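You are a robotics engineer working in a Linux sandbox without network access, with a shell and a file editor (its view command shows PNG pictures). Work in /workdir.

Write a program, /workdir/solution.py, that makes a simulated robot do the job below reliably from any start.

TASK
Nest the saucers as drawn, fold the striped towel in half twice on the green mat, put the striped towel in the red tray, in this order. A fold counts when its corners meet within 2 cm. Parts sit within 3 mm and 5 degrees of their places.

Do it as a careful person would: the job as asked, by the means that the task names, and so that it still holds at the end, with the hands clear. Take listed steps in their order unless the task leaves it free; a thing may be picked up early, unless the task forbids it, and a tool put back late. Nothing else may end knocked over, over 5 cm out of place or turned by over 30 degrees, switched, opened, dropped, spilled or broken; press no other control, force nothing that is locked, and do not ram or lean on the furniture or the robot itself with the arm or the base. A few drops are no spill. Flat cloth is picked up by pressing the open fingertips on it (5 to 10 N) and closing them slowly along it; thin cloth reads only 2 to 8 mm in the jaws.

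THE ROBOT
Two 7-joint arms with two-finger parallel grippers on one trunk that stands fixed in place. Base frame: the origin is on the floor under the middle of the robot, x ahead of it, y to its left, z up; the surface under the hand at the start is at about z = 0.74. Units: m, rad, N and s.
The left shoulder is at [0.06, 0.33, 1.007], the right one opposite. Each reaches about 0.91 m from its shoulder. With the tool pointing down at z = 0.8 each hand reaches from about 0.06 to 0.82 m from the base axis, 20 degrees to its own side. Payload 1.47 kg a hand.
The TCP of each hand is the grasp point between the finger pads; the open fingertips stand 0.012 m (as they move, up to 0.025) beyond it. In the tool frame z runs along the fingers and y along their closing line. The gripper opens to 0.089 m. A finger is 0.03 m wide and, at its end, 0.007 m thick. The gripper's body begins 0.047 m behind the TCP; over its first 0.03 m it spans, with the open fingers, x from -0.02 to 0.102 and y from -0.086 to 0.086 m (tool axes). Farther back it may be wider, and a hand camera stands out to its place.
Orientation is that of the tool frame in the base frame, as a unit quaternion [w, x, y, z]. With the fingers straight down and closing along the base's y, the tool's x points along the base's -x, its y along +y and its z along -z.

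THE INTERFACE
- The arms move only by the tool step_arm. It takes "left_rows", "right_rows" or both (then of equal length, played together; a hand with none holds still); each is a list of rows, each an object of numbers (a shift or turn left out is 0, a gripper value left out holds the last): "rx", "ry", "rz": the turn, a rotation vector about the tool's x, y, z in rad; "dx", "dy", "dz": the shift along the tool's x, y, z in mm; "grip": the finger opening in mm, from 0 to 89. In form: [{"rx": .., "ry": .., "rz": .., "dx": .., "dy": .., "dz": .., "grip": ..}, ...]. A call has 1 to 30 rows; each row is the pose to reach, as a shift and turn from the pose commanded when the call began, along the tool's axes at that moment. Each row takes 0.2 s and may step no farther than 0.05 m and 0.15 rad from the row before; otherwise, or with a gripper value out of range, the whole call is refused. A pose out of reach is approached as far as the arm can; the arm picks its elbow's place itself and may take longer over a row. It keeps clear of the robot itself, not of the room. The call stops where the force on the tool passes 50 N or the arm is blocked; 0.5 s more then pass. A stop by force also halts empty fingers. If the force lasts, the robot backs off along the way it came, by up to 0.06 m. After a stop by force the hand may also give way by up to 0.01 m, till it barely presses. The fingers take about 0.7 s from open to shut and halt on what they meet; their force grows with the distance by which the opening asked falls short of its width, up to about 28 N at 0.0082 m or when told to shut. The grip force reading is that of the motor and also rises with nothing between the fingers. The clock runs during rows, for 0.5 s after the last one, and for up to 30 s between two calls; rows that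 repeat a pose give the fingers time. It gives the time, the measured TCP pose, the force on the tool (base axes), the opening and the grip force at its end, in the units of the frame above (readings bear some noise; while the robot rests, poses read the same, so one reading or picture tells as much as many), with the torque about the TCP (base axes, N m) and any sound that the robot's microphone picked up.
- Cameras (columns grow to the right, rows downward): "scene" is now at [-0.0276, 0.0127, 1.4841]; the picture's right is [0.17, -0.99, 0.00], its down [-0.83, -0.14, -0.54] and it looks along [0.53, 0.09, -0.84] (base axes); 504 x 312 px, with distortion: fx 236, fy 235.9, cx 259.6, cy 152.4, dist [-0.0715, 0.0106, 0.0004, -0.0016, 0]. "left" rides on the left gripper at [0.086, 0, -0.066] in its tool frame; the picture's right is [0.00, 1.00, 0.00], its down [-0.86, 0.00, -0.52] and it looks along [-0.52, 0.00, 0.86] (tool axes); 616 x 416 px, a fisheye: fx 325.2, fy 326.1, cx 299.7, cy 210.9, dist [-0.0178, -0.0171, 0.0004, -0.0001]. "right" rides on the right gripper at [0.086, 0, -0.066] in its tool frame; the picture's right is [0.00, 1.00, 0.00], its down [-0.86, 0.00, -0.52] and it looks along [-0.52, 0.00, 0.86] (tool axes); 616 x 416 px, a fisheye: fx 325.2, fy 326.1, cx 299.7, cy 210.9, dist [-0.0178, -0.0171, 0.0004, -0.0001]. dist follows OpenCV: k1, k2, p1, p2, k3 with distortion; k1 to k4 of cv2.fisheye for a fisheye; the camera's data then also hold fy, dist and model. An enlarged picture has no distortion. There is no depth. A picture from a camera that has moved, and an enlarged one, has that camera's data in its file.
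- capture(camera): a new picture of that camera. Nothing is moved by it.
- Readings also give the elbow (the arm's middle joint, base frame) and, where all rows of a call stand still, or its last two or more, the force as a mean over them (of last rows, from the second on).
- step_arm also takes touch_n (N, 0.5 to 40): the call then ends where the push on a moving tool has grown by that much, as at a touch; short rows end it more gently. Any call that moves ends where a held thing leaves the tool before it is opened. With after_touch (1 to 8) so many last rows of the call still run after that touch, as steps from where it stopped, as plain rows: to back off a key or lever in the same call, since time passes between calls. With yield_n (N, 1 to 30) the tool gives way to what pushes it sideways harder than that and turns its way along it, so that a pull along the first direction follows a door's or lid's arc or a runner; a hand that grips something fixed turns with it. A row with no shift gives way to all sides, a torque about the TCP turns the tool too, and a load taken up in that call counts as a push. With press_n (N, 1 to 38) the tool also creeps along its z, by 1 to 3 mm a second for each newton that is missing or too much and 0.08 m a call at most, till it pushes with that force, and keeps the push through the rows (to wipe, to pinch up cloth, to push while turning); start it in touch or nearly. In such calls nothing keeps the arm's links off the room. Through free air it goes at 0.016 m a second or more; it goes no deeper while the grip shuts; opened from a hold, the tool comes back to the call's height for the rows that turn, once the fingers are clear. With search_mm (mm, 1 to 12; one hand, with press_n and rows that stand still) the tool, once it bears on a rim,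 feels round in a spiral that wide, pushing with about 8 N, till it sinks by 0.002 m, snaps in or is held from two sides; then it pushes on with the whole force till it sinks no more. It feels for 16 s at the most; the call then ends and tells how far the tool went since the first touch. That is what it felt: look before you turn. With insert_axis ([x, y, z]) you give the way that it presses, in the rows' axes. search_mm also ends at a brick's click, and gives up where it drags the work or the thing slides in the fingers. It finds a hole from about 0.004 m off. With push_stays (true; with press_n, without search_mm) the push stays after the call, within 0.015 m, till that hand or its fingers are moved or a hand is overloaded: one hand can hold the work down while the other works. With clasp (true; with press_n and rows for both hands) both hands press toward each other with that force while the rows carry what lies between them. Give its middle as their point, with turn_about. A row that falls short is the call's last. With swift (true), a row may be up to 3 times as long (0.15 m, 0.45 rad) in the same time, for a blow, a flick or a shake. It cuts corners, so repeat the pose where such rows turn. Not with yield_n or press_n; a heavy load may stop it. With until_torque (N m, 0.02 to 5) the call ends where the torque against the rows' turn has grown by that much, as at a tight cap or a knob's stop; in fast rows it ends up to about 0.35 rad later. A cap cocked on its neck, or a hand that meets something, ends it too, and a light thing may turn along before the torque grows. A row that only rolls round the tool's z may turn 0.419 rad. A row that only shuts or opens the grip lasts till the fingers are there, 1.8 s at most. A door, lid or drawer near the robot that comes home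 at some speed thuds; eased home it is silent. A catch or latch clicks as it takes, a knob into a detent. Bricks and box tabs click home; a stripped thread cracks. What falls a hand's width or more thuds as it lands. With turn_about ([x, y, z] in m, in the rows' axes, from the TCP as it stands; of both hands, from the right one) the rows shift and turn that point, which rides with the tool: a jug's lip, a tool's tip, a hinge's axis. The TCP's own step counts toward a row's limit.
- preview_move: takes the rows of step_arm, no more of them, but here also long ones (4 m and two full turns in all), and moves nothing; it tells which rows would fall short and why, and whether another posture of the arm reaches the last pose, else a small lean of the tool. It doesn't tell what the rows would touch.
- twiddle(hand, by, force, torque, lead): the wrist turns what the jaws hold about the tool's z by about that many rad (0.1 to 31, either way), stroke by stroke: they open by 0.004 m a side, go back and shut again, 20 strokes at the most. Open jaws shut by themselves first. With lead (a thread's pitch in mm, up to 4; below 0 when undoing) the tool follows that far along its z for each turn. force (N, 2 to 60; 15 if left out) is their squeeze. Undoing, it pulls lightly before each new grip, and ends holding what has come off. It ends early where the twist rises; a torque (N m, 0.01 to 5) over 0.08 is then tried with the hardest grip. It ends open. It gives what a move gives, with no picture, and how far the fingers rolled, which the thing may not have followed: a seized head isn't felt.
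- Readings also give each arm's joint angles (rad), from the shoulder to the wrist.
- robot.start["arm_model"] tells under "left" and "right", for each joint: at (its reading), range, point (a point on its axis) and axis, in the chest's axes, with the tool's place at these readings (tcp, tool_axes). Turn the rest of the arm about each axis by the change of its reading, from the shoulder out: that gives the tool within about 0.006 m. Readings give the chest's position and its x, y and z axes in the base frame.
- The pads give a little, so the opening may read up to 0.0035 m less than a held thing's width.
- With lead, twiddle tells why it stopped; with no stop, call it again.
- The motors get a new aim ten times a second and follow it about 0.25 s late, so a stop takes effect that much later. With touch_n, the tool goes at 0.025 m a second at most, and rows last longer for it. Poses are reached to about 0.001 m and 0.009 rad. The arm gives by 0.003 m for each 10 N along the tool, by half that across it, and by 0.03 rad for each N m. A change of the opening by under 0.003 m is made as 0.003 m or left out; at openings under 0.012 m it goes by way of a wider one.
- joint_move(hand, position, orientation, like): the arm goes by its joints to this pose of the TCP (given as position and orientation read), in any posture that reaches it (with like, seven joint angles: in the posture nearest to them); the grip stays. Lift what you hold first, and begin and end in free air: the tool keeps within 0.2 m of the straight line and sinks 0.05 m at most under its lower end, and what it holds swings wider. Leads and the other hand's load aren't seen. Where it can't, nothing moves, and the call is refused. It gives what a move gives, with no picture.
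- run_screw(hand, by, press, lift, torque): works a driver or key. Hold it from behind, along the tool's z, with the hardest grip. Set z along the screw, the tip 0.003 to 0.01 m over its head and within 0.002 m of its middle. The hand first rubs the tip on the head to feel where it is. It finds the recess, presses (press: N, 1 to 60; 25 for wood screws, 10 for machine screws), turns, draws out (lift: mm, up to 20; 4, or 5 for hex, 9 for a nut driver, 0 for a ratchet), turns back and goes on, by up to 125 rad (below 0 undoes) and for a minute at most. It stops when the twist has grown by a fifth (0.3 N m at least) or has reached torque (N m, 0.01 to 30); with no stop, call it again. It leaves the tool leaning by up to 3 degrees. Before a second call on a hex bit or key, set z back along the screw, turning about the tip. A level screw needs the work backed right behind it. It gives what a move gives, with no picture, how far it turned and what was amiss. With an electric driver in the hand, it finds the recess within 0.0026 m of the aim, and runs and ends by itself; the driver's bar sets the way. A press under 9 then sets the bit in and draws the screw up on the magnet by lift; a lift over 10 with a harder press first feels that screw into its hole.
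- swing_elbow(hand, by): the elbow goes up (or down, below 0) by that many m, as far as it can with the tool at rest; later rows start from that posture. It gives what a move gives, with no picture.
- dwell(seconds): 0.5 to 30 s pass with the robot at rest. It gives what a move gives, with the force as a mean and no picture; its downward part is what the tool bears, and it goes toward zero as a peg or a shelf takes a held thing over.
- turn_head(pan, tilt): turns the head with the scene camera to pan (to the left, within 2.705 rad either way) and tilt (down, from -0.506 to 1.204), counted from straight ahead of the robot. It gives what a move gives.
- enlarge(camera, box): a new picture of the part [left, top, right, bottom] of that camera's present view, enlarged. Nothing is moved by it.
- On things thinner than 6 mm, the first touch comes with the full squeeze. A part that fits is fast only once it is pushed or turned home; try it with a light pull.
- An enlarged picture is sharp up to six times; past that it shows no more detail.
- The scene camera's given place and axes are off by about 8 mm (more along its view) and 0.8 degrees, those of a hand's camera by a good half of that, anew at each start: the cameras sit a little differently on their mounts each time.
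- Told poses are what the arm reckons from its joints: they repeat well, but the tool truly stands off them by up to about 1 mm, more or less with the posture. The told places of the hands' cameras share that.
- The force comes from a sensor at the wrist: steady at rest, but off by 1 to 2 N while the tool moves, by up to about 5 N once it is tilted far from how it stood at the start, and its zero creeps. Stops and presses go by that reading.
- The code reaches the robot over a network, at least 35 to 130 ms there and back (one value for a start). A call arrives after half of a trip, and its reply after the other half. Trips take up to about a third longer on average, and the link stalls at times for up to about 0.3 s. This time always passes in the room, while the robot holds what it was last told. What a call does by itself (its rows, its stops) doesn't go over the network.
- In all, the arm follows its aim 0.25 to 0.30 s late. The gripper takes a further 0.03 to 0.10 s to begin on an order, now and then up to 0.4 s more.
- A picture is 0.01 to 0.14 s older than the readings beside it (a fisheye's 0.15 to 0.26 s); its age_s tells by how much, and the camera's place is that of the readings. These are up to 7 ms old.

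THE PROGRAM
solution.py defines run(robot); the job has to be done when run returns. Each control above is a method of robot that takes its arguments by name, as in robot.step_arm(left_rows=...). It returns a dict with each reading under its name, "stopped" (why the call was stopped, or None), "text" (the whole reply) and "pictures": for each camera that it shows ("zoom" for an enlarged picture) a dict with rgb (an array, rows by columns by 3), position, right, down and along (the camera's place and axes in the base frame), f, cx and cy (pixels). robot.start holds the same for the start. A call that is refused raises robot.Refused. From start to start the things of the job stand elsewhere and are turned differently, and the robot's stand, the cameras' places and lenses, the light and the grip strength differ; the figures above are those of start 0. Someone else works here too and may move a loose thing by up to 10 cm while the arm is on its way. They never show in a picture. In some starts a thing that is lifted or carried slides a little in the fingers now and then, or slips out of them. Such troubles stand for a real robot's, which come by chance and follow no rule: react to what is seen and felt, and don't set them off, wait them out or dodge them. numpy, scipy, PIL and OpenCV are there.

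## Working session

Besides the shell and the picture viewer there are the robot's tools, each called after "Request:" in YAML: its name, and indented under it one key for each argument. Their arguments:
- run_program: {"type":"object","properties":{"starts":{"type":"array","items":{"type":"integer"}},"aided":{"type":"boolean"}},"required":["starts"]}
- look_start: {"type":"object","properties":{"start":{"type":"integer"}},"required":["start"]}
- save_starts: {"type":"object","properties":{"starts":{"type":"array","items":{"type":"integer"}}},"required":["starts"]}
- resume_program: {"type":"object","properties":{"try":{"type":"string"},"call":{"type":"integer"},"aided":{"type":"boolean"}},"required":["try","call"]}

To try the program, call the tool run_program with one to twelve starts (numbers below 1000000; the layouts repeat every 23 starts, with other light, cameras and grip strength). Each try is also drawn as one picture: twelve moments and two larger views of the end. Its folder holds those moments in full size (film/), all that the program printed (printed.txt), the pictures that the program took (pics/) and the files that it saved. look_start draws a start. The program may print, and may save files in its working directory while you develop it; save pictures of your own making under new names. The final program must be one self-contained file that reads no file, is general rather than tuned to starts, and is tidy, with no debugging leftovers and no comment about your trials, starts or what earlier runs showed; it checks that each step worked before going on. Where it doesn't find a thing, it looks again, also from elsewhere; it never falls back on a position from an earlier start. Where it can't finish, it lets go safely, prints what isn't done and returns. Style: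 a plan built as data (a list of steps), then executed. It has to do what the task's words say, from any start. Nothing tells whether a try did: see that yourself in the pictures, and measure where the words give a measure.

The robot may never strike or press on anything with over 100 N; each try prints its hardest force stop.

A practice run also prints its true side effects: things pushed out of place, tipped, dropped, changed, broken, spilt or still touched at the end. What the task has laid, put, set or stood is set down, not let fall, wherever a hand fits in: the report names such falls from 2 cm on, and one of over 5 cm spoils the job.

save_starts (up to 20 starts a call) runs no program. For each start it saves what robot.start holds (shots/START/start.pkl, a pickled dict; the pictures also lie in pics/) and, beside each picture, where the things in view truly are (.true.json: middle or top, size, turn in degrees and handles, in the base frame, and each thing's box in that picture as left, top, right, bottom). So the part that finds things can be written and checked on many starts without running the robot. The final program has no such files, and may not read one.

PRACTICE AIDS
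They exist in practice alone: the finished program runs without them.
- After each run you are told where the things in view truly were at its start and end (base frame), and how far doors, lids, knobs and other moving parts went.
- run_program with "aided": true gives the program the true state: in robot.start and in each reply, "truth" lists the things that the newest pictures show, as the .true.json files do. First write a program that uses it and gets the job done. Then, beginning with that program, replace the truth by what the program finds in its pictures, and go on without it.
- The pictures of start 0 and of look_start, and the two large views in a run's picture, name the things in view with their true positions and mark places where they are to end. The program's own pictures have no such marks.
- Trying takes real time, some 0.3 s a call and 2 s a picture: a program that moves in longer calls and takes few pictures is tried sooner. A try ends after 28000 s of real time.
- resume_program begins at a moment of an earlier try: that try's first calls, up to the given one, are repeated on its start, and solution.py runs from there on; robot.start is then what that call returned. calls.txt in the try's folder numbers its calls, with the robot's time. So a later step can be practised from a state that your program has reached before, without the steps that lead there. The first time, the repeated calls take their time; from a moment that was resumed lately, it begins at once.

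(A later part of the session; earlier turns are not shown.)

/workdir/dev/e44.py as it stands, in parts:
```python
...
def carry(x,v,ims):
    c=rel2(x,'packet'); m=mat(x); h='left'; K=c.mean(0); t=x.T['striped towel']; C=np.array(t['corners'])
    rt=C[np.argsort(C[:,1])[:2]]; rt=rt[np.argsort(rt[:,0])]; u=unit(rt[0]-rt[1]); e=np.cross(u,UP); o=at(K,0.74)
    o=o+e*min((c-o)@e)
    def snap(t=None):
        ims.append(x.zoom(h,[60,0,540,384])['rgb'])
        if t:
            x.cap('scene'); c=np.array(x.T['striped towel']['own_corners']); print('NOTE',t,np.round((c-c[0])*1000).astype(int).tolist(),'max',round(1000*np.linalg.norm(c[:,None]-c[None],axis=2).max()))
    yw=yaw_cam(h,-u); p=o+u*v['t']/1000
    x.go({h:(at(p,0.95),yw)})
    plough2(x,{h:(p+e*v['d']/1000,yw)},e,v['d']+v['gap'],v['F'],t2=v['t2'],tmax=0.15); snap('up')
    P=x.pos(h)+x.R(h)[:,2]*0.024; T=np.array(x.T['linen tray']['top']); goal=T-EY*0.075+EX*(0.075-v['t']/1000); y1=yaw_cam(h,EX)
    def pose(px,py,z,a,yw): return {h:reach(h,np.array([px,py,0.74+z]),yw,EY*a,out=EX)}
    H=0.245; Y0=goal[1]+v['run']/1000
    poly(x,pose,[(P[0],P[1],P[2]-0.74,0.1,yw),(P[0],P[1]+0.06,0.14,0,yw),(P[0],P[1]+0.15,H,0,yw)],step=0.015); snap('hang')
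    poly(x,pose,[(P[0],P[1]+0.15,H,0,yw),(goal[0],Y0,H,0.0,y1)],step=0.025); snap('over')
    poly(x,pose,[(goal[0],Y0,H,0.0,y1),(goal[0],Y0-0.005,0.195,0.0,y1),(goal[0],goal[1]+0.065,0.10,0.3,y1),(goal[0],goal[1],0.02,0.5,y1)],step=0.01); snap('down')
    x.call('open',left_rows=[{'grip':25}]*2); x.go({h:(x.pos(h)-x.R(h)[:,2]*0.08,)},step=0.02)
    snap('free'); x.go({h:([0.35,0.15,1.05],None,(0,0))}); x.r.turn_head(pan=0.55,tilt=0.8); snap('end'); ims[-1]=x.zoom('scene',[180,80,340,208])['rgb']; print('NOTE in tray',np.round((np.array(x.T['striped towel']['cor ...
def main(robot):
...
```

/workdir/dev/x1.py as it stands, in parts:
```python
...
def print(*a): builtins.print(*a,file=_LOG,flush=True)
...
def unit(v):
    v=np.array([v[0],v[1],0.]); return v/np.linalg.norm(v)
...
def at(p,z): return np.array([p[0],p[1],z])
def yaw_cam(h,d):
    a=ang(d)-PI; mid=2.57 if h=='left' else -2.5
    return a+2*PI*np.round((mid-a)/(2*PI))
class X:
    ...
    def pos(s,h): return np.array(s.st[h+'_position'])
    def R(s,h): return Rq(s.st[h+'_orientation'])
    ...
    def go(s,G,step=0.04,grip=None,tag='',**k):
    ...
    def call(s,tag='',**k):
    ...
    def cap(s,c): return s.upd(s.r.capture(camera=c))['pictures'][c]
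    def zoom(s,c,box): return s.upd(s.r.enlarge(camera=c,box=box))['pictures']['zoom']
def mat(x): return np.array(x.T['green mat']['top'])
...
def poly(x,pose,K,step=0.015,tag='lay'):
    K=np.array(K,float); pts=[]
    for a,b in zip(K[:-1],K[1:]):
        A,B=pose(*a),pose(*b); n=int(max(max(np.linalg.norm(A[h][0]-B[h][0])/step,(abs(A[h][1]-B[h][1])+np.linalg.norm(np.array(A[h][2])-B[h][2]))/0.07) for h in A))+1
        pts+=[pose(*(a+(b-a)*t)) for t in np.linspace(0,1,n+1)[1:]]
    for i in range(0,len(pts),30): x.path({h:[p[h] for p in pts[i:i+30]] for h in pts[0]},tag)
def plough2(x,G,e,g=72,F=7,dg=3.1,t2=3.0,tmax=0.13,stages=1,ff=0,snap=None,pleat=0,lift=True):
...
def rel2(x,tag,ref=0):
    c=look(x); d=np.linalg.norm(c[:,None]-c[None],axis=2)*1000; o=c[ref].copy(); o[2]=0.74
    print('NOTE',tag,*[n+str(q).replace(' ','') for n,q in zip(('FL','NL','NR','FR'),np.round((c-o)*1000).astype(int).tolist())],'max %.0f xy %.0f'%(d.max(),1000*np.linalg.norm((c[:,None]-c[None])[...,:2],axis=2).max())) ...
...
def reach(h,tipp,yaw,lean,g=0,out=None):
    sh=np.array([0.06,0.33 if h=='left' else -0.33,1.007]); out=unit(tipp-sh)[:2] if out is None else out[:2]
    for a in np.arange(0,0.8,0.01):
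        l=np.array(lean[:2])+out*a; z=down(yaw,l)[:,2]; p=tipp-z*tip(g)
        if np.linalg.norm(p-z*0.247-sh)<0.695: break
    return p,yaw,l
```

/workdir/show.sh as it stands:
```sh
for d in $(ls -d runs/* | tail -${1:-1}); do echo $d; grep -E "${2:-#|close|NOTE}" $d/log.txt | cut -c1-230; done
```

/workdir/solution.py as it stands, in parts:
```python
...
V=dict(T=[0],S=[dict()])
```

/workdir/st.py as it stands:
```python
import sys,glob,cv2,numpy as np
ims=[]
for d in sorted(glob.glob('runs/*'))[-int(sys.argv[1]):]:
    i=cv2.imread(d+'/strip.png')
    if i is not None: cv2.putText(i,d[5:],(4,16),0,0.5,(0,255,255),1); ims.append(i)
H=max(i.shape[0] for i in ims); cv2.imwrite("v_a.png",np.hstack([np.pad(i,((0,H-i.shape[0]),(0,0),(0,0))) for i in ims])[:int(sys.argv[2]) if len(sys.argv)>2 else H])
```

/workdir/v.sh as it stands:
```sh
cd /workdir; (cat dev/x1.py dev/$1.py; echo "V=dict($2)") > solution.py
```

Request:
resume_program:
  try: "064_start6"
  call: 59
  aided: true

```text
start 6: the program ran to its end; ended at 153 s after 29 calls; force stops 0; side effects: none; picture: runs/067_start6/film.png
truly, at the start (base frame, m): blue mixing saucer middle [0.29, -0.413, 0.753], turned 78.0 degrees; green mixing saucer middle [0.463, -0.311, 0.755], turned -106.0 degrees; yellow mixing saucer middle [0.37, -0.28, 0.755], turned -143.0 degrees; orange mixing saucer middle [0.528, -0.409, 0.754], turned 123.0 degrees; red mixing saucer middle [0.392, -0.403, 0.755], turned 78.0 degrees; saucer lid middle [0.248, -0.294, 0.76], turned 140.0 degrees; striped towel middle [0.306, 0.424, 0.728], its own corners [[0.482, 0.558, 0.664], [0.184, 0.556, 0.632], [0.178, 0.246, 0.684], [0.431, 0.212, 0.744]], 78% lying open; green mat top [0.425, 0.05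, 0.74], turned -90.0 degrees; linen tray top [0.625, 0.425, 0.744], turned -90.0 degrees; saucer board middle [0.425, -0.305, 0.743], turned -90.0 degrees; saucer stand middle [0.555, -0.257, 0.753], turned -90.0 degrees; red tray middle [0.625, 0.425, 0.752], turned -90.0 degrees
truly, at the end (base frame, m): blue mixing saucer middle [0.29, -0.413, 0.753], turned 78.0 degrees; green mixing saucer middle [0.463, -0.311, 0.755], turned -106.0 degrees; yellow mixing saucer middle [0.37, -0.28, 0.755], turned -143.0 degrees; orange mixing saucer middle [0.528, -0.409, 0.754], turned 123.0 degrees; red mixing saucer middle [0.392, -0.403, 0.755], turned 78.0 degrees; saucer lid middle [0.248, -0.294, 0.76], turned 140.0 degrees; striped towel middle [0.612, 0.445, 0.761], its own corners [[0.659, 0.475, 0.745], [0.692, 0.323, 0.746], [0.695, 0.327, 0.745], [0.668, 0.495, 0.749]], 27% lying open; green mat top [0.425, 0.05, 0.74], turned -90.0 degrees; linen tray top [0.625, 0.416, 0.744], turned -90.0 degrees; saucer board middle [0.425, -0.305, 0.743], turned -90.0 degrees; saucer stand middle [0.555, -0.257, 0.753], turned -90.0 degrees
```

Request:
resume_program:
  try: "064_start18"
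  call: 59
  aided: true

```text
start 18: the program ran to its end; ended at 166 s after 29 calls; force stops 0; side effects: none; picture: runs/068_start18/film.png
truly, at the start (base frame, m): blue mixing saucer middle [0.681, -0.308, 0.755], turned -4.0 degrees; green mixing saucer middle [0.431, -0.349, 0.755], turned -90.0 degrees; yellow mixing saucer middle [0.552, -0.143, 0.753], turned 69.0 degrees; orange mixing saucer middle [0.608, -0.303, 0.755], turned -90.0 degrees; red mixing saucer middle [0.521, -0.284, 0.755], turned -11.0 degrees; saucer lid middle [0.41, -0.181, 0.76], turned -141.0 degrees; striped towel middle [0.456, 0.402, 0.738], its own corners [[0.626, 0.605, 0.741], [0.329, 0.624, 0.723], [0.325, 0.209, 0.691], [0.587, 0.184, 0.744]], 95% lying open; green mat top [0.575, 0.1, 0.74], turned -90.0 degrees; linen tray top [0.775, 0.475, 0.744], turned -90.0 degrees; saucer board middle [0.575, -0.255, 0.743], turned -90.0 degrees; saucer stand middle [0.705, -0.207, 0.753], turned -90.0 degrees
truly, at the end (base frame, m): blue mixing saucer middle [0.681, -0.308, 0.755], turned -4.0 degrees; green mixing saucer middle [0.431, -0.349, 0.755], turned -90.0 degrees; yellow mixing saucer middle [0.552, -0.144, 0.753], turned 71.0 degrees; orange mixing saucer middle [0.608, -0.303, 0.755], turned -90.0 degrees; red mixing saucer middle [0.521, -0.284, 0.755], turned -11.0 degrees; saucer lid middle [0.41, -0.181, 0.76], turned -141.0 degrees; striped towel middle [0.777, 0.494, 0.761], its own corners [[0.819, 0.502, 0.745], [0.824, 0.366, 0.745], [0.856, 0.385, 0.745], [0.791, 0.571, 0.776]], 27% lying open; green mat top [0.575, 0.1, 0.74], turned -90.0 degrees; linen tray top [0.775, 0.467, 0.744], turned -90.0 degrees; saucer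 board middle [0.575, -0.255, 0.743], turned -90.0 degrees
```

```bash
cd /workdir; sh show.sh 2 "#|NOTE"; python3 st.py 2
```

```text
runs/067_start6
NOTE {}
NOTE packet FL[0,0,1] NL[-5,5,6] NR[-3,-6,5] FR[-1,3,3] max 11 xy 11
NOTE plough [0.0068] [(0.0024, 28.0)]
NOTE up [[0, 0, 0], [-6, 4, 41], [-4, 4, 39], [-1, 3, 6]] max 42
NOTE hang [[0, 0, 0], [40, 25, 193], [41, 24, 187], [6, 11, -11]] max 207
NOTE over [[0, 0, 0], [38, 16, 194], [40, 15, 188], [11, -1, -9]] max 205
NOTE down [[0, 0, 0], [33, -151, 12], [38, -149, 4], [9, 20, 4]] max 173
NOTE free [[0, 0, 0], [33, -152, 1], [36, -148, 0], [9, 20, 4]] max 174
NOTE end [[0, 0, 0], [33, -152, 1], [36, -148, 0], [9, 20, 4]] max 174
NOTE in tray [[-99, 5, 12], [67, -102, 2], [108, 73, 6], [-54, 117, 32]]
runs/068_start18
NOTE {}
NOTE packet FL[0,0,1] NL[-6,0,6] NR[5,-9,3] FR[-6,-3,3] max 15 xy 14
NOTE plough [0.0071] [(0.0023, 27.6)]
NOTE up [[0, 0, 0], [-25, -7, 26], [-12, -6, 25], [-6, -3, 4]] max 37
NOTE hang [[0, 0, 0], [3, 0, 177], [27, 11, 189], [-36, 44, -13]] max 214
NOTE over [[0, 0, 0], [8, -3, 211], [20, -4, 223], [21, 49, 1]] max 228
NOTE down [[0, 0, 0], [9, -124, 0], [33, -114, 14], [-28, 66, 34]] max 197
NOTE free [[0, 0, 0], [5, -136, 0], [37, -117, 0], [-28, 69, 31]] max 210
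NOTE end [[0, 0, 0], [5, -136, 0], [37, -117, 0], [-28, 69, 31]] max 210
NOTE in tray [[-61, -60, 9], [49, -109, 1], [127, 61, 9], [-1, 113, 30]]
```

View /workdir/v_a.png

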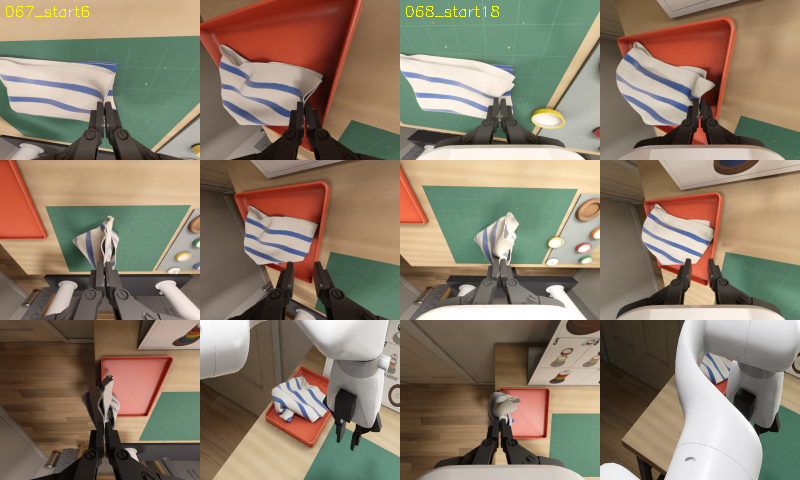

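```bash
cd /workdir; sed -i "s/t2=v\['t2'\],tmax=0.15)/t2=v['t2'],tmax=v['tm'])/" dev/e44.py; sh v.sh e44 "T=[0],S=[dict(t2=8,tm=0.28,d=28)]"
```

```text
(no output)
```

Request:
resume_program:
  try: "064_start6"
  call: 59
  aided: true

```text
start 6: the program ran to its end; ended at 128 s after 11 calls; force stops 0; side effects: brush towel is still touched; picture: runs/069_start6/film.png
truly, at the start (base frame, m): blue mixing saucer middle [0.29, -0.413, 0.753], turned 78.0 degrees; green mixing saucer middle [0.463, -0.311, 0.755], turned -106.0 degrees; yellow mixing saucer middle [0.37, -0.28, 0.755], turned -143.0 degrees; orange mixing saucer middle [0.528, -0.409, 0.754], turned 123.0 degrees; red mixing saucer middle [0.392, -0.403, 0.755], turned 78.0 degrees; saucer lid middle [0.248, -0.294, 0.76], turned 140.0 degrees; striped towel middle [0.306, 0.424, 0.728], its own corners [[0.482, 0.558, 0.664], [0.184, 0.556, 0.632], [0.178, 0.246, 0.684], [0.431, 0.212, 0.744]], 78% lying open; green mat top [0.425, 0.05, 0.74], turned -90.0 degrees; linen tray top [0.625, 0.425, 0.744], turned -90.0 degrees; saucer board middle [0.425, -0.305, 0.743], turned -90.0 degrees; saucer stand middle [0.555, -0.257, 0.753], turned -90.0 degrees; red tray middle [0.625, 0.425, 0.752], turned -90.0 degrees
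truly, at the end (base frame, m): blue mixing saucer middle [0.29, -0.413, 0.753], turned 78.0 degrees; green mixing saucer middle [0.463, -0.311, 0.755], turned -106.0 degrees; yellow mixing saucer middle [0.37, -0.28, 0.755], turned -143.0 degrees; orange mixing saucer middle [0.528, -0.409, 0.754], turned 123.0 degrees; red mixing saucer middle [0.392, -0.403, 0.755], turned 78.0 degrees; saucer lid middle [0.248, -0.294, 0.76], turned 140.0 degrees; striped towel middle [0.521, 0.042, 0.75], its own corners [[0.59, -0.057, 0.741], [0.584, -0.053, 0.784], [0.585, -0.054, 0.783], [0.589, -0.054, 0.746]], 25% lying open; green mat top [0.425, 0.05, 0.74], turned -90.0 degrees; linen tray top [0.625, 0.425, 0.744], turned -90.0 degrees; saucer stand middle [0.555, -0.257, 0.753], turned -90.0 degrees; saucer board middle [0.425, -0.305, 0.743], turned -90.0 degrees; saucer leaflet middle [0.879, 0.215, 0.873], turned -90.0 degrees
```

Request:
resume_program:
  try: "064_start18"
  call: 59
  aided: true

```text
start 18: the program ran to its end; ended at 141 s after 11 calls; force stops 0; side effects: brush towel is still touched; picture: runs/070_start18/film.png
truly, at the start (base frame, m): blue mixing saucer middle [0.681, -0.308, 0.755], turned -4.0 degrees; green mixing saucer middle [0.431, -0.349, 0.755], turned -90.0 degrees; yellow mixing saucer middle [0.552, -0.143, 0.753], turned 69.0 degrees; orange mixing saucer middle [0.608, -0.303, 0.755], turned -90.0 degrees; red mixing saucer middle [0.521, -0.284, 0.755], turned -11.0 degrees; saucer lid middle [0.41, -0.181, 0.76], turned -141.0 degrees; striped towel middle [0.456, 0.402, 0.738], its own corners [[0.626, 0.605, 0.741], [0.329, 0.624, 0.723], [0.325, 0.209, 0.691], [0.587, 0.184,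 0.744]], 95% lying open; green mat top [0.575, 0.1, 0.74], turned -90.0 degrees; linen tray top [0.775, 0.475, 0.744], turned -90.0 degrees; saucer board middle [0.575, -0.255, 0.743], turned -90.0 degrees; saucer stand middle [0.705, -0.207, 0.753], turned -90.0 degrees
truly, at the end (base frame, m): blue mixing saucer middle [0.681, -0.308, 0.755], turned -4.0 degrees; green mixing saucer middle [0.431, -0.349, 0.755], turned -90.0 degrees; yellow mixing saucer middle [0.552, -0.144, 0.753], turned 71.0 degrees; orange mixing saucer middle [0.608, -0.303, 0.755], turned -90.0 degrees; red mixing saucer middle [0.521, -0.284, 0.755], turned -11.0 degrees; saucer lid middle [0.41, -0.181, 0.76], turned -141.0 degrees; striped towel middle [0.605, 0.04, 0.749], its own corners [[0.675, -0.056, 0.741], [0.665, -0.053, 0.787], [0.677, -0.056, 0.781], [0.669, -0.058, 0.746]], 27% lying open; green mat top [0.575, 0.1, 0.74], turned -90.0 degrees; linen tray top [0.775, 0.475, 0.744], turned -90.0 degrees; saucer stand middle [0.705, -0.207, 0.753], turned -90.0 degrees; saucer board middle [0.575, -0.255, 0.743], turned -90.0 degrees
```

```bash
cd /workdir; sh show.sh 2 "#|NOTE"; python3 st.py 2
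```

```text
runs/069_start6
NOTE {'t2': 8, 'tm': 0.28, 'd': 28}
NOTE packet FL[0,0,1] NL[-5,5,6] NR[-3,-6,5] FR[-1,3,3] max 11 xy 11
NOTE plough [0.0072] [(0.0024, 28.0)]
NOTE up [[0, 0, 0], [-6, 4, 43], [-5, 3, 42], [-1, 3, 5]] max 44
runs/070_start18
NOTE {'t2': 8, 'tm': 0.28, 'd': 28}
NOTE packet FL[0,0,1] NL[-6,0,6] NR[5,-9,3] FR[-6,-3,3] max 15 xy 14
NOTE plough [0.0071] [(0.0023, 28.2)]
NOTE up [[0, 0, 0], [-10, 3, 46], [2, 0, 40], [-6, -2, 5]] max 47
```

View /workdir/v_a.png

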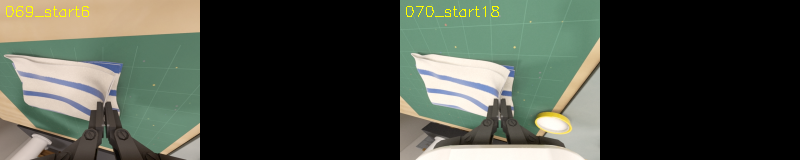

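```bash
cd /workdir; cat > dev/e45.py <<'E'
EX=np.array([1.,0,0]); EY=np.array([0,1.,0])
def carry(x,v,ims):
    c=rel2(x,'packet'); m=mat(x); h='left'; K=c.mean(0); t=x.T['striped towel']; C=np.array(t['corners'])
    rt=C[np.argsort(C[:,1])[:2]]; rt=rt[np.argsort(rt[:,0])]; u=unit(rt[0]-rt[1]); e=np.cross(u,UP); o=at(K,0.74)
    o=o+e*min((c-o)@e); c0=c.copy()
    def snap(t='s'):
        ims.append(x.zoom(h,[215,170,385,306])['rgb'])
        c=np.array(x.T['striped towel']['own_corners']); print('NOTE',t,np.round((c-at(c0[0],0.74))*1000).astype(int).tolist(),'max',round(1000*np.linalg.norm(c[:,None]-c[None],axis=2).max()),x.st[h+'_position'],x.st[h+'_opening'])
    yw=yaw_cam(h,-u); p=o+u*v['t']/1000
    x.go({h:(at(p,0.95),yw)})
    plough2(x,{h:(p+e*v['d']/1000,yw)},e,v['d']+v['gap'],v['F'],t2=v['t2'],tmax=v['tm'],stages=4,snap=snap)
def main(robot):
    v=dict(t=22,d=26,gap=20,F=7,t2=8,tm=0.25)
    k=int(np.argmin(np.abs(np.array(V['T'])-robot.start['time']))); v.update(V['S'][k]); print('NOTE',V['S'][k])
    x=X(robot); x.cap('scene'); ims=[]
    try: carry(x,v,ims)
    finally:
        ims=[cv2.resize((255*(i/255.)**0.7).astype(np.uint8),(260,208),interpolation=cv2.INTER_AREA) for i in ims]; ims+=[ims[0]*0]*(-len(ims)%2); n=len(ims)//2
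        cv2.imwrite('strip.png',np.hstack([np.vstack(ims[:n]),np.vstack(ims[n:])])[...,::-1])
E
sh v.sh e45 "T=[0],S=[dict()]"
```

```text
(no output)
```

Request:
resume_program:
  try: "064_start6"
  call: 59
  aided: true

```text
start 6: the program ran to its end; ended at 132 s after 17 calls; force stops 0; side effects: brush towel is still touched; picture: runs/071_start6/film.png
truly, at the start (base frame, m): blue mixing saucer middle [0.29, -0.413, 0.753], turned 78.0 degrees; green mixing saucer middle [0.463, -0.311, 0.755], turned -106.0 degrees; yellow mixing saucer middle [0.37, -0.28, 0.755], turned -143.0 degrees; orange mixing saucer middle [0.528, -0.409, 0.754], turned 123.0 degrees; red mixing saucer middle [0.392, -0.403, 0.755], turned 78.0 degrees; saucer lid middle [0.248, -0.294, 0.76], turned 140.0 degrees; striped towel middle [0.306, 0.424, 0.728], its own corners [[0.482, 0.558, 0.664], [0.184, 0.556, 0.632], [0.178, 0.246, 0.684], [0.431, 0.212, 0.744]], 78% lying open; green mat top [0.425, 0.05, 0.74], turned -90.0 degrees; linen tray top [0.625, 0.425, 0.744], turned -90.0 degrees; saucer board middle [0.425, -0.305, 0.743], turned -90.0 degrees; saucer stand middle [0.555, -0.257, 0.753], turned -90.0 degrees; red tray middle [0.625, 0.425, 0.752], turned -90.0 degrees
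truly, at the end (base frame, m): blue mixing saucer middle [0.29, -0.413, 0.753], turned 78.0 degrees; green mixing saucer middle [0.463, -0.311, 0.755], turned -106.0 degrees; yellow mixing saucer middle [0.37, -0.28, 0.755], turned -143.0 degrees; orange mixing saucer middle [0.528, -0.409, 0.754], turned 123.0 degrees; red mixing saucer middle [0.392, -0.403, 0.755], turned 78.0 degrees; saucer lid middle [0.248, -0.294, 0.76], turned 140.0 degrees; striped towel middle [0.521, 0.041, 0.748], its own corners [[0.591, -0.057, 0.741], [0.584, -0.045, 0.792], [0.586, -0.045, 0.787], [0.589, -0.055, 0.745]], 26% lying open; green mat top [0.425, 0.05, 0.74], turned -90.0 degrees; linen tray top [0.625, 0.425, 0.744], turned -90.0 degrees; saucer stand middle [0.555, -0.257, 0.753], turned -90.0 degrees; saucer board middle [0.425, -0.305, 0.743], turned -90.0 degrees; saucer leaflet middle [0.879, 0.215, 0.873], turned -90.0 degrees
```

Request:
resume_program:
  try: "064_start18"
  call: 59
  aided: true

```text
start 18: the program ran to its end; ended at 141 s after 17 calls; force stops 0; side effects: none; picture: runs/072_start18/film.png
truly, at the start (base frame, m): blue mixing saucer middle [0.681, -0.308, 0.755], turned -4.0 degrees; green mixing saucer middle [0.431, -0.349, 0.755], turned -90.0 degrees; yellow mixing saucer middle [0.552, -0.143, 0.753], turned 69.0 degrees; orange mixing saucer middle [0.608, -0.303, 0.755], turned -90.0 degrees; red mixing saucer middle [0.521, -0.284, 0.755], turned -11.0 degrees; saucer lid middle [0.41, -0.181, 0.76], turned -141.0 degrees; striped towel middle [0.456, 0.402, 0.738], its own corners [[0.626, 0.605, 0.741], [0.329, 0.624, 0.723], [0.325, 0.209, 0.691], [0.587, 0.184, 0.744]], 95% lying open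; green mat top [0.575, 0.1, 0.74], turned -90.0 degrees; linen tray top [0.775, 0.475, 0.744], turned -90.0 degrees; saucer board middle [0.575, -0.255, 0.743], turned -90.0 degrees; saucer stand middle [0.705, -0.207, 0.753], turned -90.0 degrees
truly, at the end (base frame, m): blue mixing saucer middle [0.681, -0.308, 0.755], turned -4.0 degrees; green mixing saucer middle [0.431, -0.349, 0.755], turned -90.0 degrees; yellow mixing saucer middle [0.552, -0.144, 0.753], turned 71.0 degrees; orange mixing saucer middle [0.608, -0.303, 0.755], turned -90.0 degrees; red mixing saucer middle [0.521, -0.284, 0.755], turned -11.0 degrees; saucer lid middle [0.41, -0.181, 0.76], turned -141.0 degrees; striped towel middle [0.605, 0.036, 0.745], its own corners [[0.674, -0.061, 0.741], [0.668, -0.061, 0.746], [0.679, -0.07, 0.743], [0.668, -0.064, 0.743]], 28% lying open; green mat top [0.575, 0.1, 0.74], turned -90.0 degrees; linen tray top [0.775, 0.475, 0.744], turned -90.0 degrees; saucer stand middle [0.705, -0.207, 0.753], turned -90.0 degrees; saucer board middle [0.575, -0.255, 0.743], turned -90.0 degrees
```

```bash
cd /workdir; sh show.sh 2 "#|NOTE"; python3 st.py 2
```

```text
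runs/071_start6
NOTE {}
NOTE packet FL[0,0,1] NL[-5,5,6] NR[-3,-6,5] FR[-1,3,3] max 11 xy 11
NOTE s [[0, 0, 1], [-4, 4, 6], [-3, -6, 4], [-1, 3, 2]] max 10 [0.5655, -0.07, 0.7662] 0.046
NOTE s [[0, 0, 1], [-4, 2, 6], [-3, -6, 4], [-1, 3, 3]] max 9 [0.5657, -0.067, 0.768] 0.034
NOTE s [[0, 0, 1], [-5, 1, 6], [-3, -6, 4], [-1, 3, 3]] max 9 [0.5656, -0.064, 0.7682] 0.0252
NOTE s [[1, 5, 1], [-5, 4, 6], [-3, 3, 4], [-1, 7, 2]] max 8 [0.5657, -0.0576, 0.7674] 0.0156
NOTE s [[1, 13, 1], [-5, 12, 7], [-3, 13, 5], [0, 16, 2]] max 9 [0.566, -0.0518, 0.7679] 0.008
NOTE plough [0.008] [(0.0024, 27.8)]
NOTE s [[1, 5, 1], [-6, 17, 52], [-4, 17, 47], [-1, 7, 5]] max 53 [0.5647, -0.0492, 0.806] 0.0024
runs/072_start18
NOTE {}
NOTE packet FL[0,0,1] NL[-6,0,6] NR[5,-9,3] FR[-6,-3,3] max 15 xy 14
    #  left hand out of reach, approached as far as the arm can: row 16 (row 16: the arm is stretched; short by 0.022 m and 0.052 rad)
    #  left hand out of reach, approached as far as the arm can: row 3 (row 3: joint 3 at its end (1 is at the shoulder); short by 0.031 m and 0.035 rad)
    #  left hand out of reach, approached as far as the arm can: row 4 (row 4: joint 3 at its end (1 is at the shoulder); short by 0.02 m and 0.017 rad)
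NOTE s [[0, 0, 1], [-6, 0, 6], [5, -9, 3], [-6, -3, 3]] max 15 [0.6462, -0.0622, 0.8124] 0.0464
NOTE s [[0, 0, 1], [-6, 0, 6], [5, -9, 3], [-6, -3, 3]] max 15 [0.6462, -0.0559, 0.7986] 0.0332
    # close left hand out of reach, approached as far as the arm can: row 2 (row 2: the arm is stretched; short by 0.001 m and 0.017 rad)
NOTE s [[0, 0, 1], [-6, 0, 6], [5, -9, 3], [-6, -3, 3]] max 15 [0.6449, -0.0525, 0.7952] 0.0273
NOTE s [[0, 0, 1], [-6, 0, 6], [5, -9, 3], [-6, -3, 3]] max 15 [0.6451, -0.0471, 0.7908] 0.0151
NOTE s [[0, 0, 1], [-6, 0, 6], [5, -9, 3], [-6, -3, 3]] max 15 [0.645, -0.0413, 0.7862] 0.0
NOTE plough [0.0] [(0.0, 22.9)]
NOTE s [[0, 0, 1], [-6, 0, 6], [5, -9, 3], [-6, -3, 3]] max 15 [0.6444, -0.0416, 0.8099] 0.0
```

View /workdir/v_a.png

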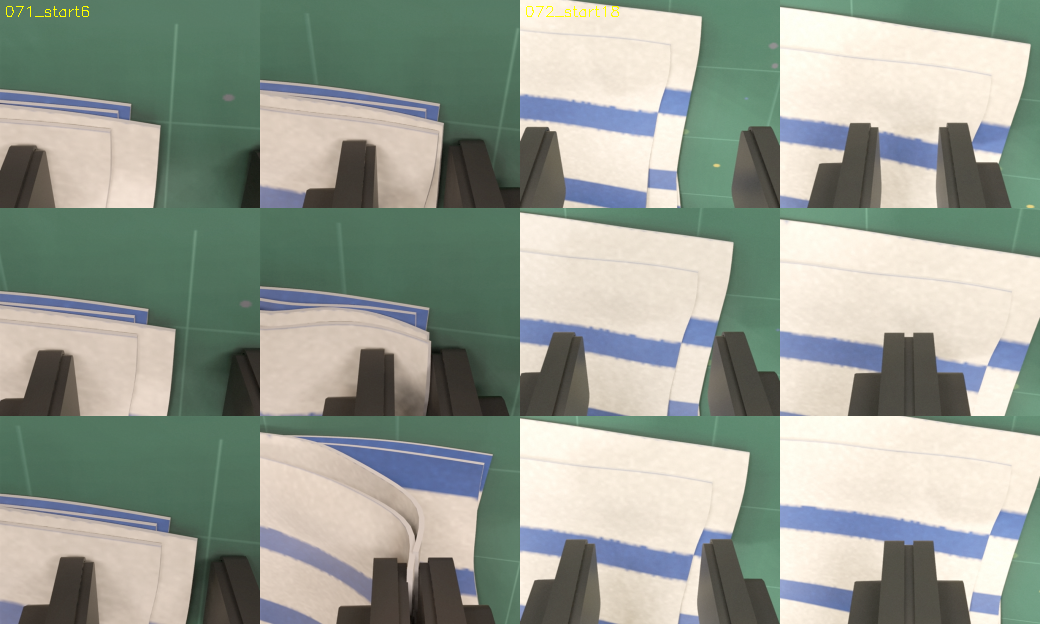

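```bash
cd /workdir; cat > dev/e46.py <<'E'
EX=np.array([1.,0,0]); EY=np.array([0,1.,0])
def carry(x,v,ims):
    c=rel2(x,'packet'); m=mat(x); h='left'; K=c.mean(0); t=x.T['striped towel']; C=np.array(t['corners'])
    near=C[np.argsort(C[:,0])[:2]]; near=near[np.argsort(near[:,1])]; u=unit(near[1]-near[0]); e=np.cross(u,UP); o=at(near[0],0.74)
    def snap(t=None,pic=True):
        if pic: ims.append(x.zoom(h,[60,0,540,384])['rgb'])
        if t:
            if not pic or 'striped towel' not in [q['name'] for q in x.r.capture(camera=h)['truth']]: x.cap('scene')
            c=np.array(x.T['striped towel']['own_corners']); print('NOTE',t,np.round((c-c[0])*1000).astype(int).tolist(),'max',round(1000*np.linalg.norm(c[:,None]-c[None],axis=2).max()),x.st[h+'_opening'])
    yw=yaw_cam(h,-u); p=o+u*v['t']/1000
    plough2(x,{h:(p+e*v['d']/1000,yw)},e,v['d']+14,v['F'],t2=v['t2'],tmax=v['tm']); snap('up')
    P=x.pos(h)+x.R(h)[:,2]*0.024; T=np.array(x.T['linen tray']['top']); gy=T[1]+(v['t']/1000-0.105); y1=yaw_cam(h,-EY); rim=T[0]+0.105
    def pose(px,py,z,a,yw): return {h:reach(h,np.array([px,py,0.74+z]),yw,EX*a)}
    H=0.20
    poly(x,pose,[(P[0],P[1],P[2]-0.74,0.1,yw),(P[0]+0.05,P[1],0.12,0,yw),(P[0]+0.1,P[1],H,0,yw)],step=0.015); snap('hang')
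    K=[(rim+a/1000,gy,z/1000,l,y1) for a,z,l in v['K']]
    poly(x,pose,[(P[0]+0.1,P[1],H,0,yw),(K[0][0],gy,H,K[0][3],y1),K[0]],step=0.025); snap('over')
    poly(x,pose,K[:3],step=0.01); snap('mid'); poly(x,pose,K[2:],step=0.01); snap('down')
    x.call('open',left_rows=[{'grip':25}]*2); x.go({h:(x.pos(h)-x.R(h)[:,2]*0.08,)},step=0.02)
    snap('end'); print('NOTE in tray',np.round((np.array(x.T['striped towel']['corners'])-T)*1000).astype(int).tolist())
def main(robot):
    v=dict(t=80,d=22,F=7,t2=5,tm=0.2,K=[(20,175,0.2),(-20,150,0.2),(-110,90,0.35),(-170,20,0.5)])
    k=int(np.argmin(np.abs(np.array(V['T'])-robot.start['time']))); v.update(V['S'][k]); print('NOTE',V['S'][k],robot.start['time'])
    x=X(robot); x.cap('scene'); ims=[]
    try: carry(x,v,ims)
    finally:
        ims=[cv2.resize((255*(i/255.)**0.7).astype(np.uint8),(200,160),interpolation=cv2.INTER_AREA) for i in ims]; ims+=[ims[0]*0]*(-len(ims)%2); n=len(ims)//2
        cv2.imwrite('strip.png',np.hstack([np.vstack(ims[:n]),np.vstack(ims[n:])])[...,::-1])
E
sh v.sh e46 "T=[0],S=[dict()]"; tail -4 runs/064_start6/calls.txt | cut -c1-100;  tail -4 runs/064_start18/calls.txt | cut -c1-100
```

```text
56 110.2 s enlarge
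57 114.4 s step_arm
58 114.5 s enlarge
59 114.6 s enlarge
56 119.9 s enlarge
57 124.4 s step_arm
58 124.5 s enlarge
59 124.7 s enlarge
```

Request:
resume_program:
  try: "064_start6"
  call: 59
  aided: true

```text
start 6: the program ran to its end; ended at 148 s after 26 calls; force stops 0; side effects: none; picture: runs/073_start6/film.png
truly, at the start (base frame, m): blue mixing saucer middle [0.29, -0.413, 0.753], turned 78.0 degrees; green mixing saucer middle [0.463, -0.311, 0.755], turned -106.0 degrees; yellow mixing saucer middle [0.37, -0.28, 0.755], turned -143.0 degrees; orange mixing saucer middle [0.528, -0.409, 0.754], turned 123.0 degrees; red mixing saucer middle [0.392, -0.403, 0.755], turned 78.0 degrees; saucer lid middle [0.248, -0.294, 0.76], turned 140.0 degrees; striped towel middle [0.306, 0.424, 0.728], its own corners [[0.482, 0.558, 0.664], [0.184, 0.556, 0.632], [0.178, 0.246, 0.684], [0.431, 0.212, 0.744]], 78% lying open; green mat top [0.425, 0.05, 0.74], turned -90.0 degrees; linen tray top [0.625, 0.425, 0.744], turned -90.0 degrees; saucer board middle [0.425, -0.305, 0.743], turned -90.0 degrees; saucer stand middle [0.555, -0.257, 0.753], turned -90.0 degrees; red tray middle [0.625, 0.425, 0.752], turned -90.0 degrees
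truly, at the end (base frame, m): blue mixing saucer middle [0.29, -0.413, 0.753], turned 78.0 degrees; green mixing saucer middle [0.463, -0.311, 0.755], turned -106.0 degrees; yellow mixing saucer middle [0.37, -0.28, 0.755], turned -143.0 degrees; orange mixing saucer middle [0.528, -0.409, 0.754], turned 123.0 degrees; red mixing saucer middle [0.392, -0.403, 0.755], turned 78.0 degrees; saucer lid middle [0.248, -0.294, 0.76], turned 140.0 degrees; striped towel middle [0.662, 0.367, 0.762], its own corners [[0.682, 0.313, 0.786], [0.676, 0.339, 0.784], [0.681, 0.244, 0.744], [0.682, 0.247, 0.742]], 23% lying open; green mat top [0.425, 0.05, 0.74], turned -90.0 degrees; linen tray top [0.625, 0.425, 0.744], turned -90.0 degrees; red tray middle [0.625, 0.425, 0.752], turned -90.0 degrees; saucer board middle [0.425, -0.305, 0.743], turned -90.0 degrees; saucer stand middle [0.555, -0.257, 0.753], turned -90.0 degrees; saucer leaflet middle [0.879, 0.215, 0.873], turned -90.0 degrees
```

Request:
resume_program:
  try: "064_start18"
  call: 59
  aided: true

```text
start 18: the program ran to its end; ended at 161 s after 26 calls; force stops 0; side effects: none; picture: runs/074_start18/film.png
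truly, at the start (base frame, m): blue mixing saucer middle [0.681, -0.308, 0.755], turned -4.0 degrees; green mixing saucer middle [0.431, -0.349, 0.755], turned -90.0 degrees; yellow mixing saucer middle [0.552, -0.143, 0.753], turned 69.0 degrees; orange mixing saucer middle [0.608, -0.303, 0.755], turned -90.0 degrees; red mixing saucer middle [0.521, -0.284, 0.755], turned -11.0 degrees; saucer lid middle [0.41, -0.181, 0.76], turned -141.0 degrees; striped towel middle [0.456, 0.402, 0.738], its own corners [[0.626, 0.605, 0.741], [0.329, 0.624, 0.723], [0.325, 0.209, 0.691], [0.587, 0.184, 0.744]], 95% lying open; green mat top [0.575, 0.1, 0.74], turned -90.0 degrees; linen tray top [0.775, 0.475, 0.744], turned -90.0 degrees; saucer board middle [0.575, -0.255, 0.743], turned -90.0 degrees; saucer stand middle [0.705, -0.207, 0.753], turned -90.0 degrees
truly, at the end (base frame, m): blue mixing saucer middle [0.681, -0.308, 0.755], turned -4.0 degrees; green mixing saucer middle [0.431, -0.349, 0.755], turned -90.0 degrees; yellow mixing saucer middle [0.552, -0.144, 0.753], turned 71.0 degrees; orange mixing saucer middle [0.608, -0.303, 0.755], turned -90.0 degrees; red mixing saucer middle [0.521, -0.284, 0.755], turned -11.0 degrees; saucer lid middle [0.41, -0.181, 0.76], turned -141.0 degrees; striped towel middle [0.798, 0.407, 0.762], its own corners [[0.831, 0.372, 0.778], [0.824, 0.392, 0.777], [0.792, 0.27, 0.741], [0.791, 0.265, 0.741]], 25% lying open; green mat top [0.575, 0.1, 0.74], turned -90.0 degrees; linen tray top [0.775, 0.475, 0.744], turned -90.0 degrees; red tray middle [0.775, 0.475, 0.752], turned -90.0 degrees; saucer board middle [0.575, -0.255, 0.743], turned -90.0 degrees; saucer leaflet middle [1.026, 0.248, 0.873], turned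 -90.0 degrees
truly, parts that move: light switch rocker turns from -7 (shut) to 7 (open) degrees: 7 at the start, 7 to 7 on the way, 7 at the end
```

```bash
cd /workdir; sh show.sh 2 "#|NOTE"; python3 st.py 2
```

```text
runs/073_start6
NOTE {} 114.6
NOTE packet FL[0,0,1] NL[-5,5,6] NR[-3,-6,5] FR[-1,3,3] max 11 xy 11
NOTE plough [0.0108] [(0.0108, 28.0)]
NOTE up [[0, 0, 0], [-14, 4, 5], [-3, -6, 4], [0, 3, 2]] max 15 0.0108
NOTE hang [[0, 0, 0], [11, 30, 14], [-35, 8, -57], [-32, 13, -59]] max 87 0.0104
NOTE over [[0, 0, 0], [-13, 32, 12], [-97, -75, -38], [-91, -73, -41]] max 145 0.0104
NOTE mid [[0, 0, 0], [-11, 27, -17], [-67, -85, -44], [-62, -82, -46]] max 128 0.0104
NOTE down [[0, 0, 0], [-5, 27, -1], [1, -69, -41], [2, -66, -43]] max 104 0.0104
NOTE end [[0, 0, 0], [-6, 26, -2], [-1, -69, -42], [0, -66, -44]] max 103 0.0244
NOTE in tray [[-77, -80, 1], [56, -181, 0], [132, -102, 29], [-15, 22, 11]]
runs/074_start18
NOTE {} 124.7
NOTE packet FL[0,0,1] NL[-6,0,6] NR[5,-9,3] FR[-6,-3,3] max 15 xy 14
NOTE plough [0.0111] [(0.0105, 23.9)]
NOTE up [[0, 0, 0], [-11, -2, 5], [4, -9, 2], [-6, -3, 2]] max 17 0.0105
NOTE hang [[0, 0, 0], [25, -6, 24], [4, 22, -55], [4, 26, -57]] max 90 0.0107
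NOTE over [[0, 0, 0], [3, 7, 26], [-127, -119, -24], [-130, -117, -25]] max 189 0.0105
NOTE mid [[0, 0, 0], [-11, 14, -3], [-94, -112, -26], [-97, -110, -27]] max 153 0.0105
NOTE down [[0, 0, 0], [-8, 19, -1], [-38, -105, -41], [-39, -110, -41]] max 139 0.0105
NOTE end [[0, 0, 0], [-7, 20, -1], [-39, -102, -37], [-40, -107, -37]] max 136 0.0252
NOTE in tray [[-79, -8, 19], [16, -210, -3], [144, -144, -2], [12, 14, 3]]
```

View /workdir/v_a.png

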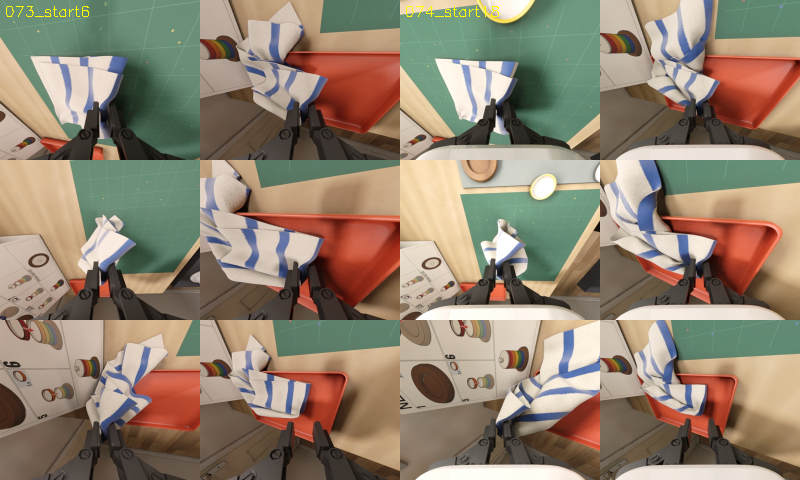

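```bash
cd /workdir; for r in 067_start6 069_start6 071_start6 065_start6 073_start6; do echo $r; grep -E "press|close" runs/$r/log.txt | cut -c1-170; done; echo; grep -E "press|close" runs/064_start6/log.txt | tail -6 | cut -c1-170
```

```text
067_start6
124.2 press left [0.5283, -0.0664, 0.7659] F [-2.2, 1.0, 6.9] T [0.2, 0.0, 0.06] op 0.046 1.3 
127.4 close left [0.5284, -0.0513, 0.7694] F [0.0, -2.5, 6.4] T [0.01, -0.06, -0.03] op 0.0068 9.2 
069_start6
122.7 press left [0.5274, -0.0703, 0.7658] F [-1.8, -1.3, 6.5] T [-0.19, -0.03, -0.02] op 0.0484 1.1 
125.9 close left [0.5277, -0.0517, 0.7679] F [-0.2, -2.5, 5.6] T [0.05, -0.04, -0.01] op 0.0072 6.2 
071_start6
124.2 press left [0.5655, -0.07, 0.7662] F [-1.8, -1.0, 6.3] T [-0.18, 0.01, 0.0] op 0.046 1.0 
125.7 close left [0.5657, -0.067, 0.768] F [0.8, -4.5, 6.7] T [-0.19, 0.04, 0.06] op 0.034 1.4 
127.0 close left [0.5656, -0.064, 0.7682] F [-0.6, -4.4, 7.7] T [-0.16, 0.04, 0.02] op 0.0252 1.4 
128.3 close left [0.5657, -0.0576, 0.7674] F [-0.3, -3.5, 5.2] T [-0.06, -0.03, 0.0] op 0.0156 1.7 
130.1 close left [0.566, -0.0518, 0.7679] F [-0.7, -2.2, 6.1] T [0.03, -0.03, 0.0] op 0.008 10.1 
065_start6
124.6 press left [0.4609, 0.0311, 0.7654] F [-2.7, 2.5, 8.6] T [0.1, 0.3, -0.01] op 0.0524 2.2 
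128.2 close left [0.4826, 0.0297, 0.7667] F [-2.9, -0.6, 6.4] T [0.04, -0.07, 0.01] op 0.0112 27.6 
073_start6
124.6 press left [0.4505, 0.0119, 0.7667] F [-2.6, 2.1, 7.0] T [0.09, 0.15, 0.0] op 0.036 1.2 
127.7 close left [0.4637, 0.0107, 0.7666] F [-2.6, 0.0, 5.5] T [0.0, 0.01, 0.02] op 0.0108 28.5 

91.7 press left [0.308, 0.1069, 0.7647] F [-1.2, 1.1, 5.2] T [0.07, 0.13, 0.0] op 0.0456 1.5 
91.7 press right [0.3028, -0.0402, 0.7643] F [-1.4, -1.8, 5.9] T [-0.03, 0.03, 0.03] op 0.0456 0.9 
93.6 close left [0.3155, 0.1072, 0.7661] F [-4.6, 0.9, 7.7] T [-0.01, 0.15, -0.02] op 0.0264 1.3 
93.6 close right [0.3098, -0.0396, 0.7659] F [-4.2, -0.4, 8.0] T [-0.05, 0.11, -0.02] op 0.0268 1.5 
95.5 close left [0.3257, 0.1058, 0.7662] F [-2.2, -1.7, 5.9] T [0.02, 0.01, 0.01] op 0.0056 5.6 
95.5 close right [0.3194, -0.0392, 0.7658] F [-1.9, 0.5, 5.1] T [0.0, 0.0, 0.0] op 0.0064 3.4 
```

```bash
cd /workdir; python3 - <<'E'
s=open('dev/e44.py').read()
s=s.replace("poly(x,pose,[(P[0],P[1],P[2]-0.74,0.1,yw),(P[0],P[1]+0.06,0.14,0,yw),(P[0],P[1]+0.15,H,0,yw)],step=0.015); snap('hang')","poly(x,pose,[(P[0],P[1],P[2]-0.74,v['tm']*0.8,yw),(P[0],P[1]+0.06,0.14,0,yw),(P[0],P[1]+0.15,H,0,yw)],step=0.015); snap('hang')")
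s=s.replace("snap('up')","snap('up')\n    c=np.array(x.T['striped towel']['own_corners'])\n    if np.ptp(c[:,2])>0.03: return")
s=s.replace("ims.append(x.zoom(h,[60,0,540,384])['rgb'])","ims.append(x.zoom(h,[160,90,440,314] if t=='up' else [60,0,540,384])['rgb'])")
s=s.replace("x.go({h:([0.35,0.15,1.05],None,(0,0))}); x.r.turn_head(pan=0.55,tilt=0.8); snap('end'); ims[-1]=x.zoom('scene',[180,80,340,208])['rgb']; ","")
open('dev/e44.py','w').write(s)
E
sh v.sh e44 "T=[114.4,114.6,124.4,124.7],S=[dict(t2=4.2,tm=0.18,d=32,F=9),dict(t2=4.2,tm=0.18,d=44,F=9)]*2"
```

```text
(no output)
```

Request:
resume_program:
  try: "064_start6"
  call: 59
  aided: true

```text
start 6: the program ran to its end; ended at 130 s after 10 calls; force stops 0; side effects: brush towel is still touched; picture: runs/075_start6/film.png
truly, at the start (base frame, m): blue mixing saucer middle [0.29, -0.413, 0.753], turned 78.0 degrees; green mixing saucer middle [0.463, -0.311, 0.755], turned -106.0 degrees; yellow mixing saucer middle [0.37, -0.28, 0.755], turned -143.0 degrees; orange mixing saucer middle [0.528, -0.409, 0.754], turned 123.0 degrees; red mixing saucer middle [0.392, -0.403, 0.755], turned 78.0 degrees; saucer lid middle [0.248, -0.294, 0.76], turned 140.0 degrees; striped towel middle [0.306, 0.424, 0.728], its own corners [[0.482, 0.558, 0.664], [0.184, 0.556, 0.632], [0.178, 0.246, 0.684], [0.431, 0.212, 0.744]], 78% lying open; green mat top [0.425, 0.05, 0.74], turned -90.0 degrees; linen tray top [0.625, 0.425, 0.744], turned -90.0 degrees; saucer board middle [0.425, -0.305, 0.743], turned -90.0 degrees; saucer stand middle [0.555, -0.257, 0.753], turned -90.0 degrees; red tray middle [0.625, 0.425, 0.752], turned -90.0 degrees
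truly, at the end (base frame, m): blue mixing saucer middle [0.29, -0.413, 0.753], turned 78.0 degrees; green mixing saucer middle [0.463, -0.311, 0.755], turned -106.0 degrees; yellow mixing saucer middle [0.37, -0.28, 0.755], turned -143.0 degrees; orange mixing saucer middle [0.528, -0.409, 0.754], turned 123.0 degrees; red mixing saucer middle [0.392, -0.403, 0.755], turned 78.0 degrees; saucer lid middle [0.248, -0.294, 0.76], turned 140.0 degrees; striped towel middle [0.521, 0.037, 0.755], its own corners [[0.586, -0.064, 0.741], [0.577, -0.051, 0.793], [0.567, -0.054, 0.774], [0.572, -0.053, 0.773]], 24% lying open; green mat top [0.425, 0.05, 0.74], turned -90.0 degrees; linen tray top [0.625, 0.425, 0.744], turned -90.0 degrees; saucer stand middle [0.555, -0.257, 0.753], turned -90.0 degrees; saucer board middle [0.425, -0.305, 0.743], turned -90.0 degrees; saucer leaflet middle [0.879, 0.215, 0.873], turned -90.0 degrees
```

Request:
resume_program:
  try: "064_start6"
  call: 57
  aided: true

```text
start 6: the program ran to its end; ended at 129 s after 10 calls; force stops 0; side effects: brush towel is still touched; picture: runs/076_start6/film.png
truly, at the start (base frame, m): blue mixing saucer middle [0.29, -0.413, 0.753], turned 78.0 degrees; green mixing saucer middle [0.463, -0.311, 0.755], turned -106.0 degrees; yellow mixing saucer middle [0.37, -0.28, 0.755], turned -143.0 degrees; orange mixing saucer middle [0.528, -0.409, 0.754], turned 123.0 degrees; red mixing saucer middle [0.392, -0.403, 0.755], turned 78.0 degrees; saucer lid middle [0.248, -0.294, 0.76], turned 140.0 degrees; striped towel middle [0.306, 0.424, 0.728], its own corners [[0.482, 0.558, 0.664], [0.184, 0.556, 0.632], [0.178, 0.246, 0.684], [0.431, 0.212, 0.744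]], 78% lying open; green mat top [0.425, 0.05, 0.74], turned -90.0 degrees; linen tray top [0.625, 0.425, 0.744], turned -90.0 degrees; saucer board middle [0.425, -0.305, 0.743], turned -90.0 degrees; saucer stand middle [0.555, -0.257, 0.753], turned -90.0 degrees; red tray middle [0.625, 0.425, 0.752], turned -90.0 degrees
truly, at the end (base frame, m): blue mixing saucer middle [0.29, -0.413, 0.753], turned 78.0 degrees; green mixing saucer middle [0.463, -0.311, 0.755], turned -106.0 degrees; yellow mixing saucer middle [0.37, -0.28, 0.755], turned -143.0 degrees; orange mixing saucer middle [0.528, -0.409, 0.754], turned 123.0 degrees; red mixing saucer middle [0.392, -0.403, 0.755], turned 78.0 degrees; saucer lid middle [0.248, -0.294, 0.76], turned 140.0 degrees; striped towel middle [0.522, 0.038, 0.751], its own corners [[0.594, -0.061, 0.741], [0.575, -0.055, 0.784], [0.577, -0.057, 0.782], [0.588, -0.05, 0.776]], 25% lying open; green mat top [0.425, 0.05, 0.74], turned -90.0 degrees; linen tray top [0.625, 0.425, 0.744], turned -90.0 degrees; saucer stand middle [0.555, -0.257, 0.753], turned -90.0 degrees; saucer board middle [0.425, -0.305, 0.743], turned -90.0 degrees; saucer leaflet middle [0.879, 0.215, 0.873], turned -90.0 degrees
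```

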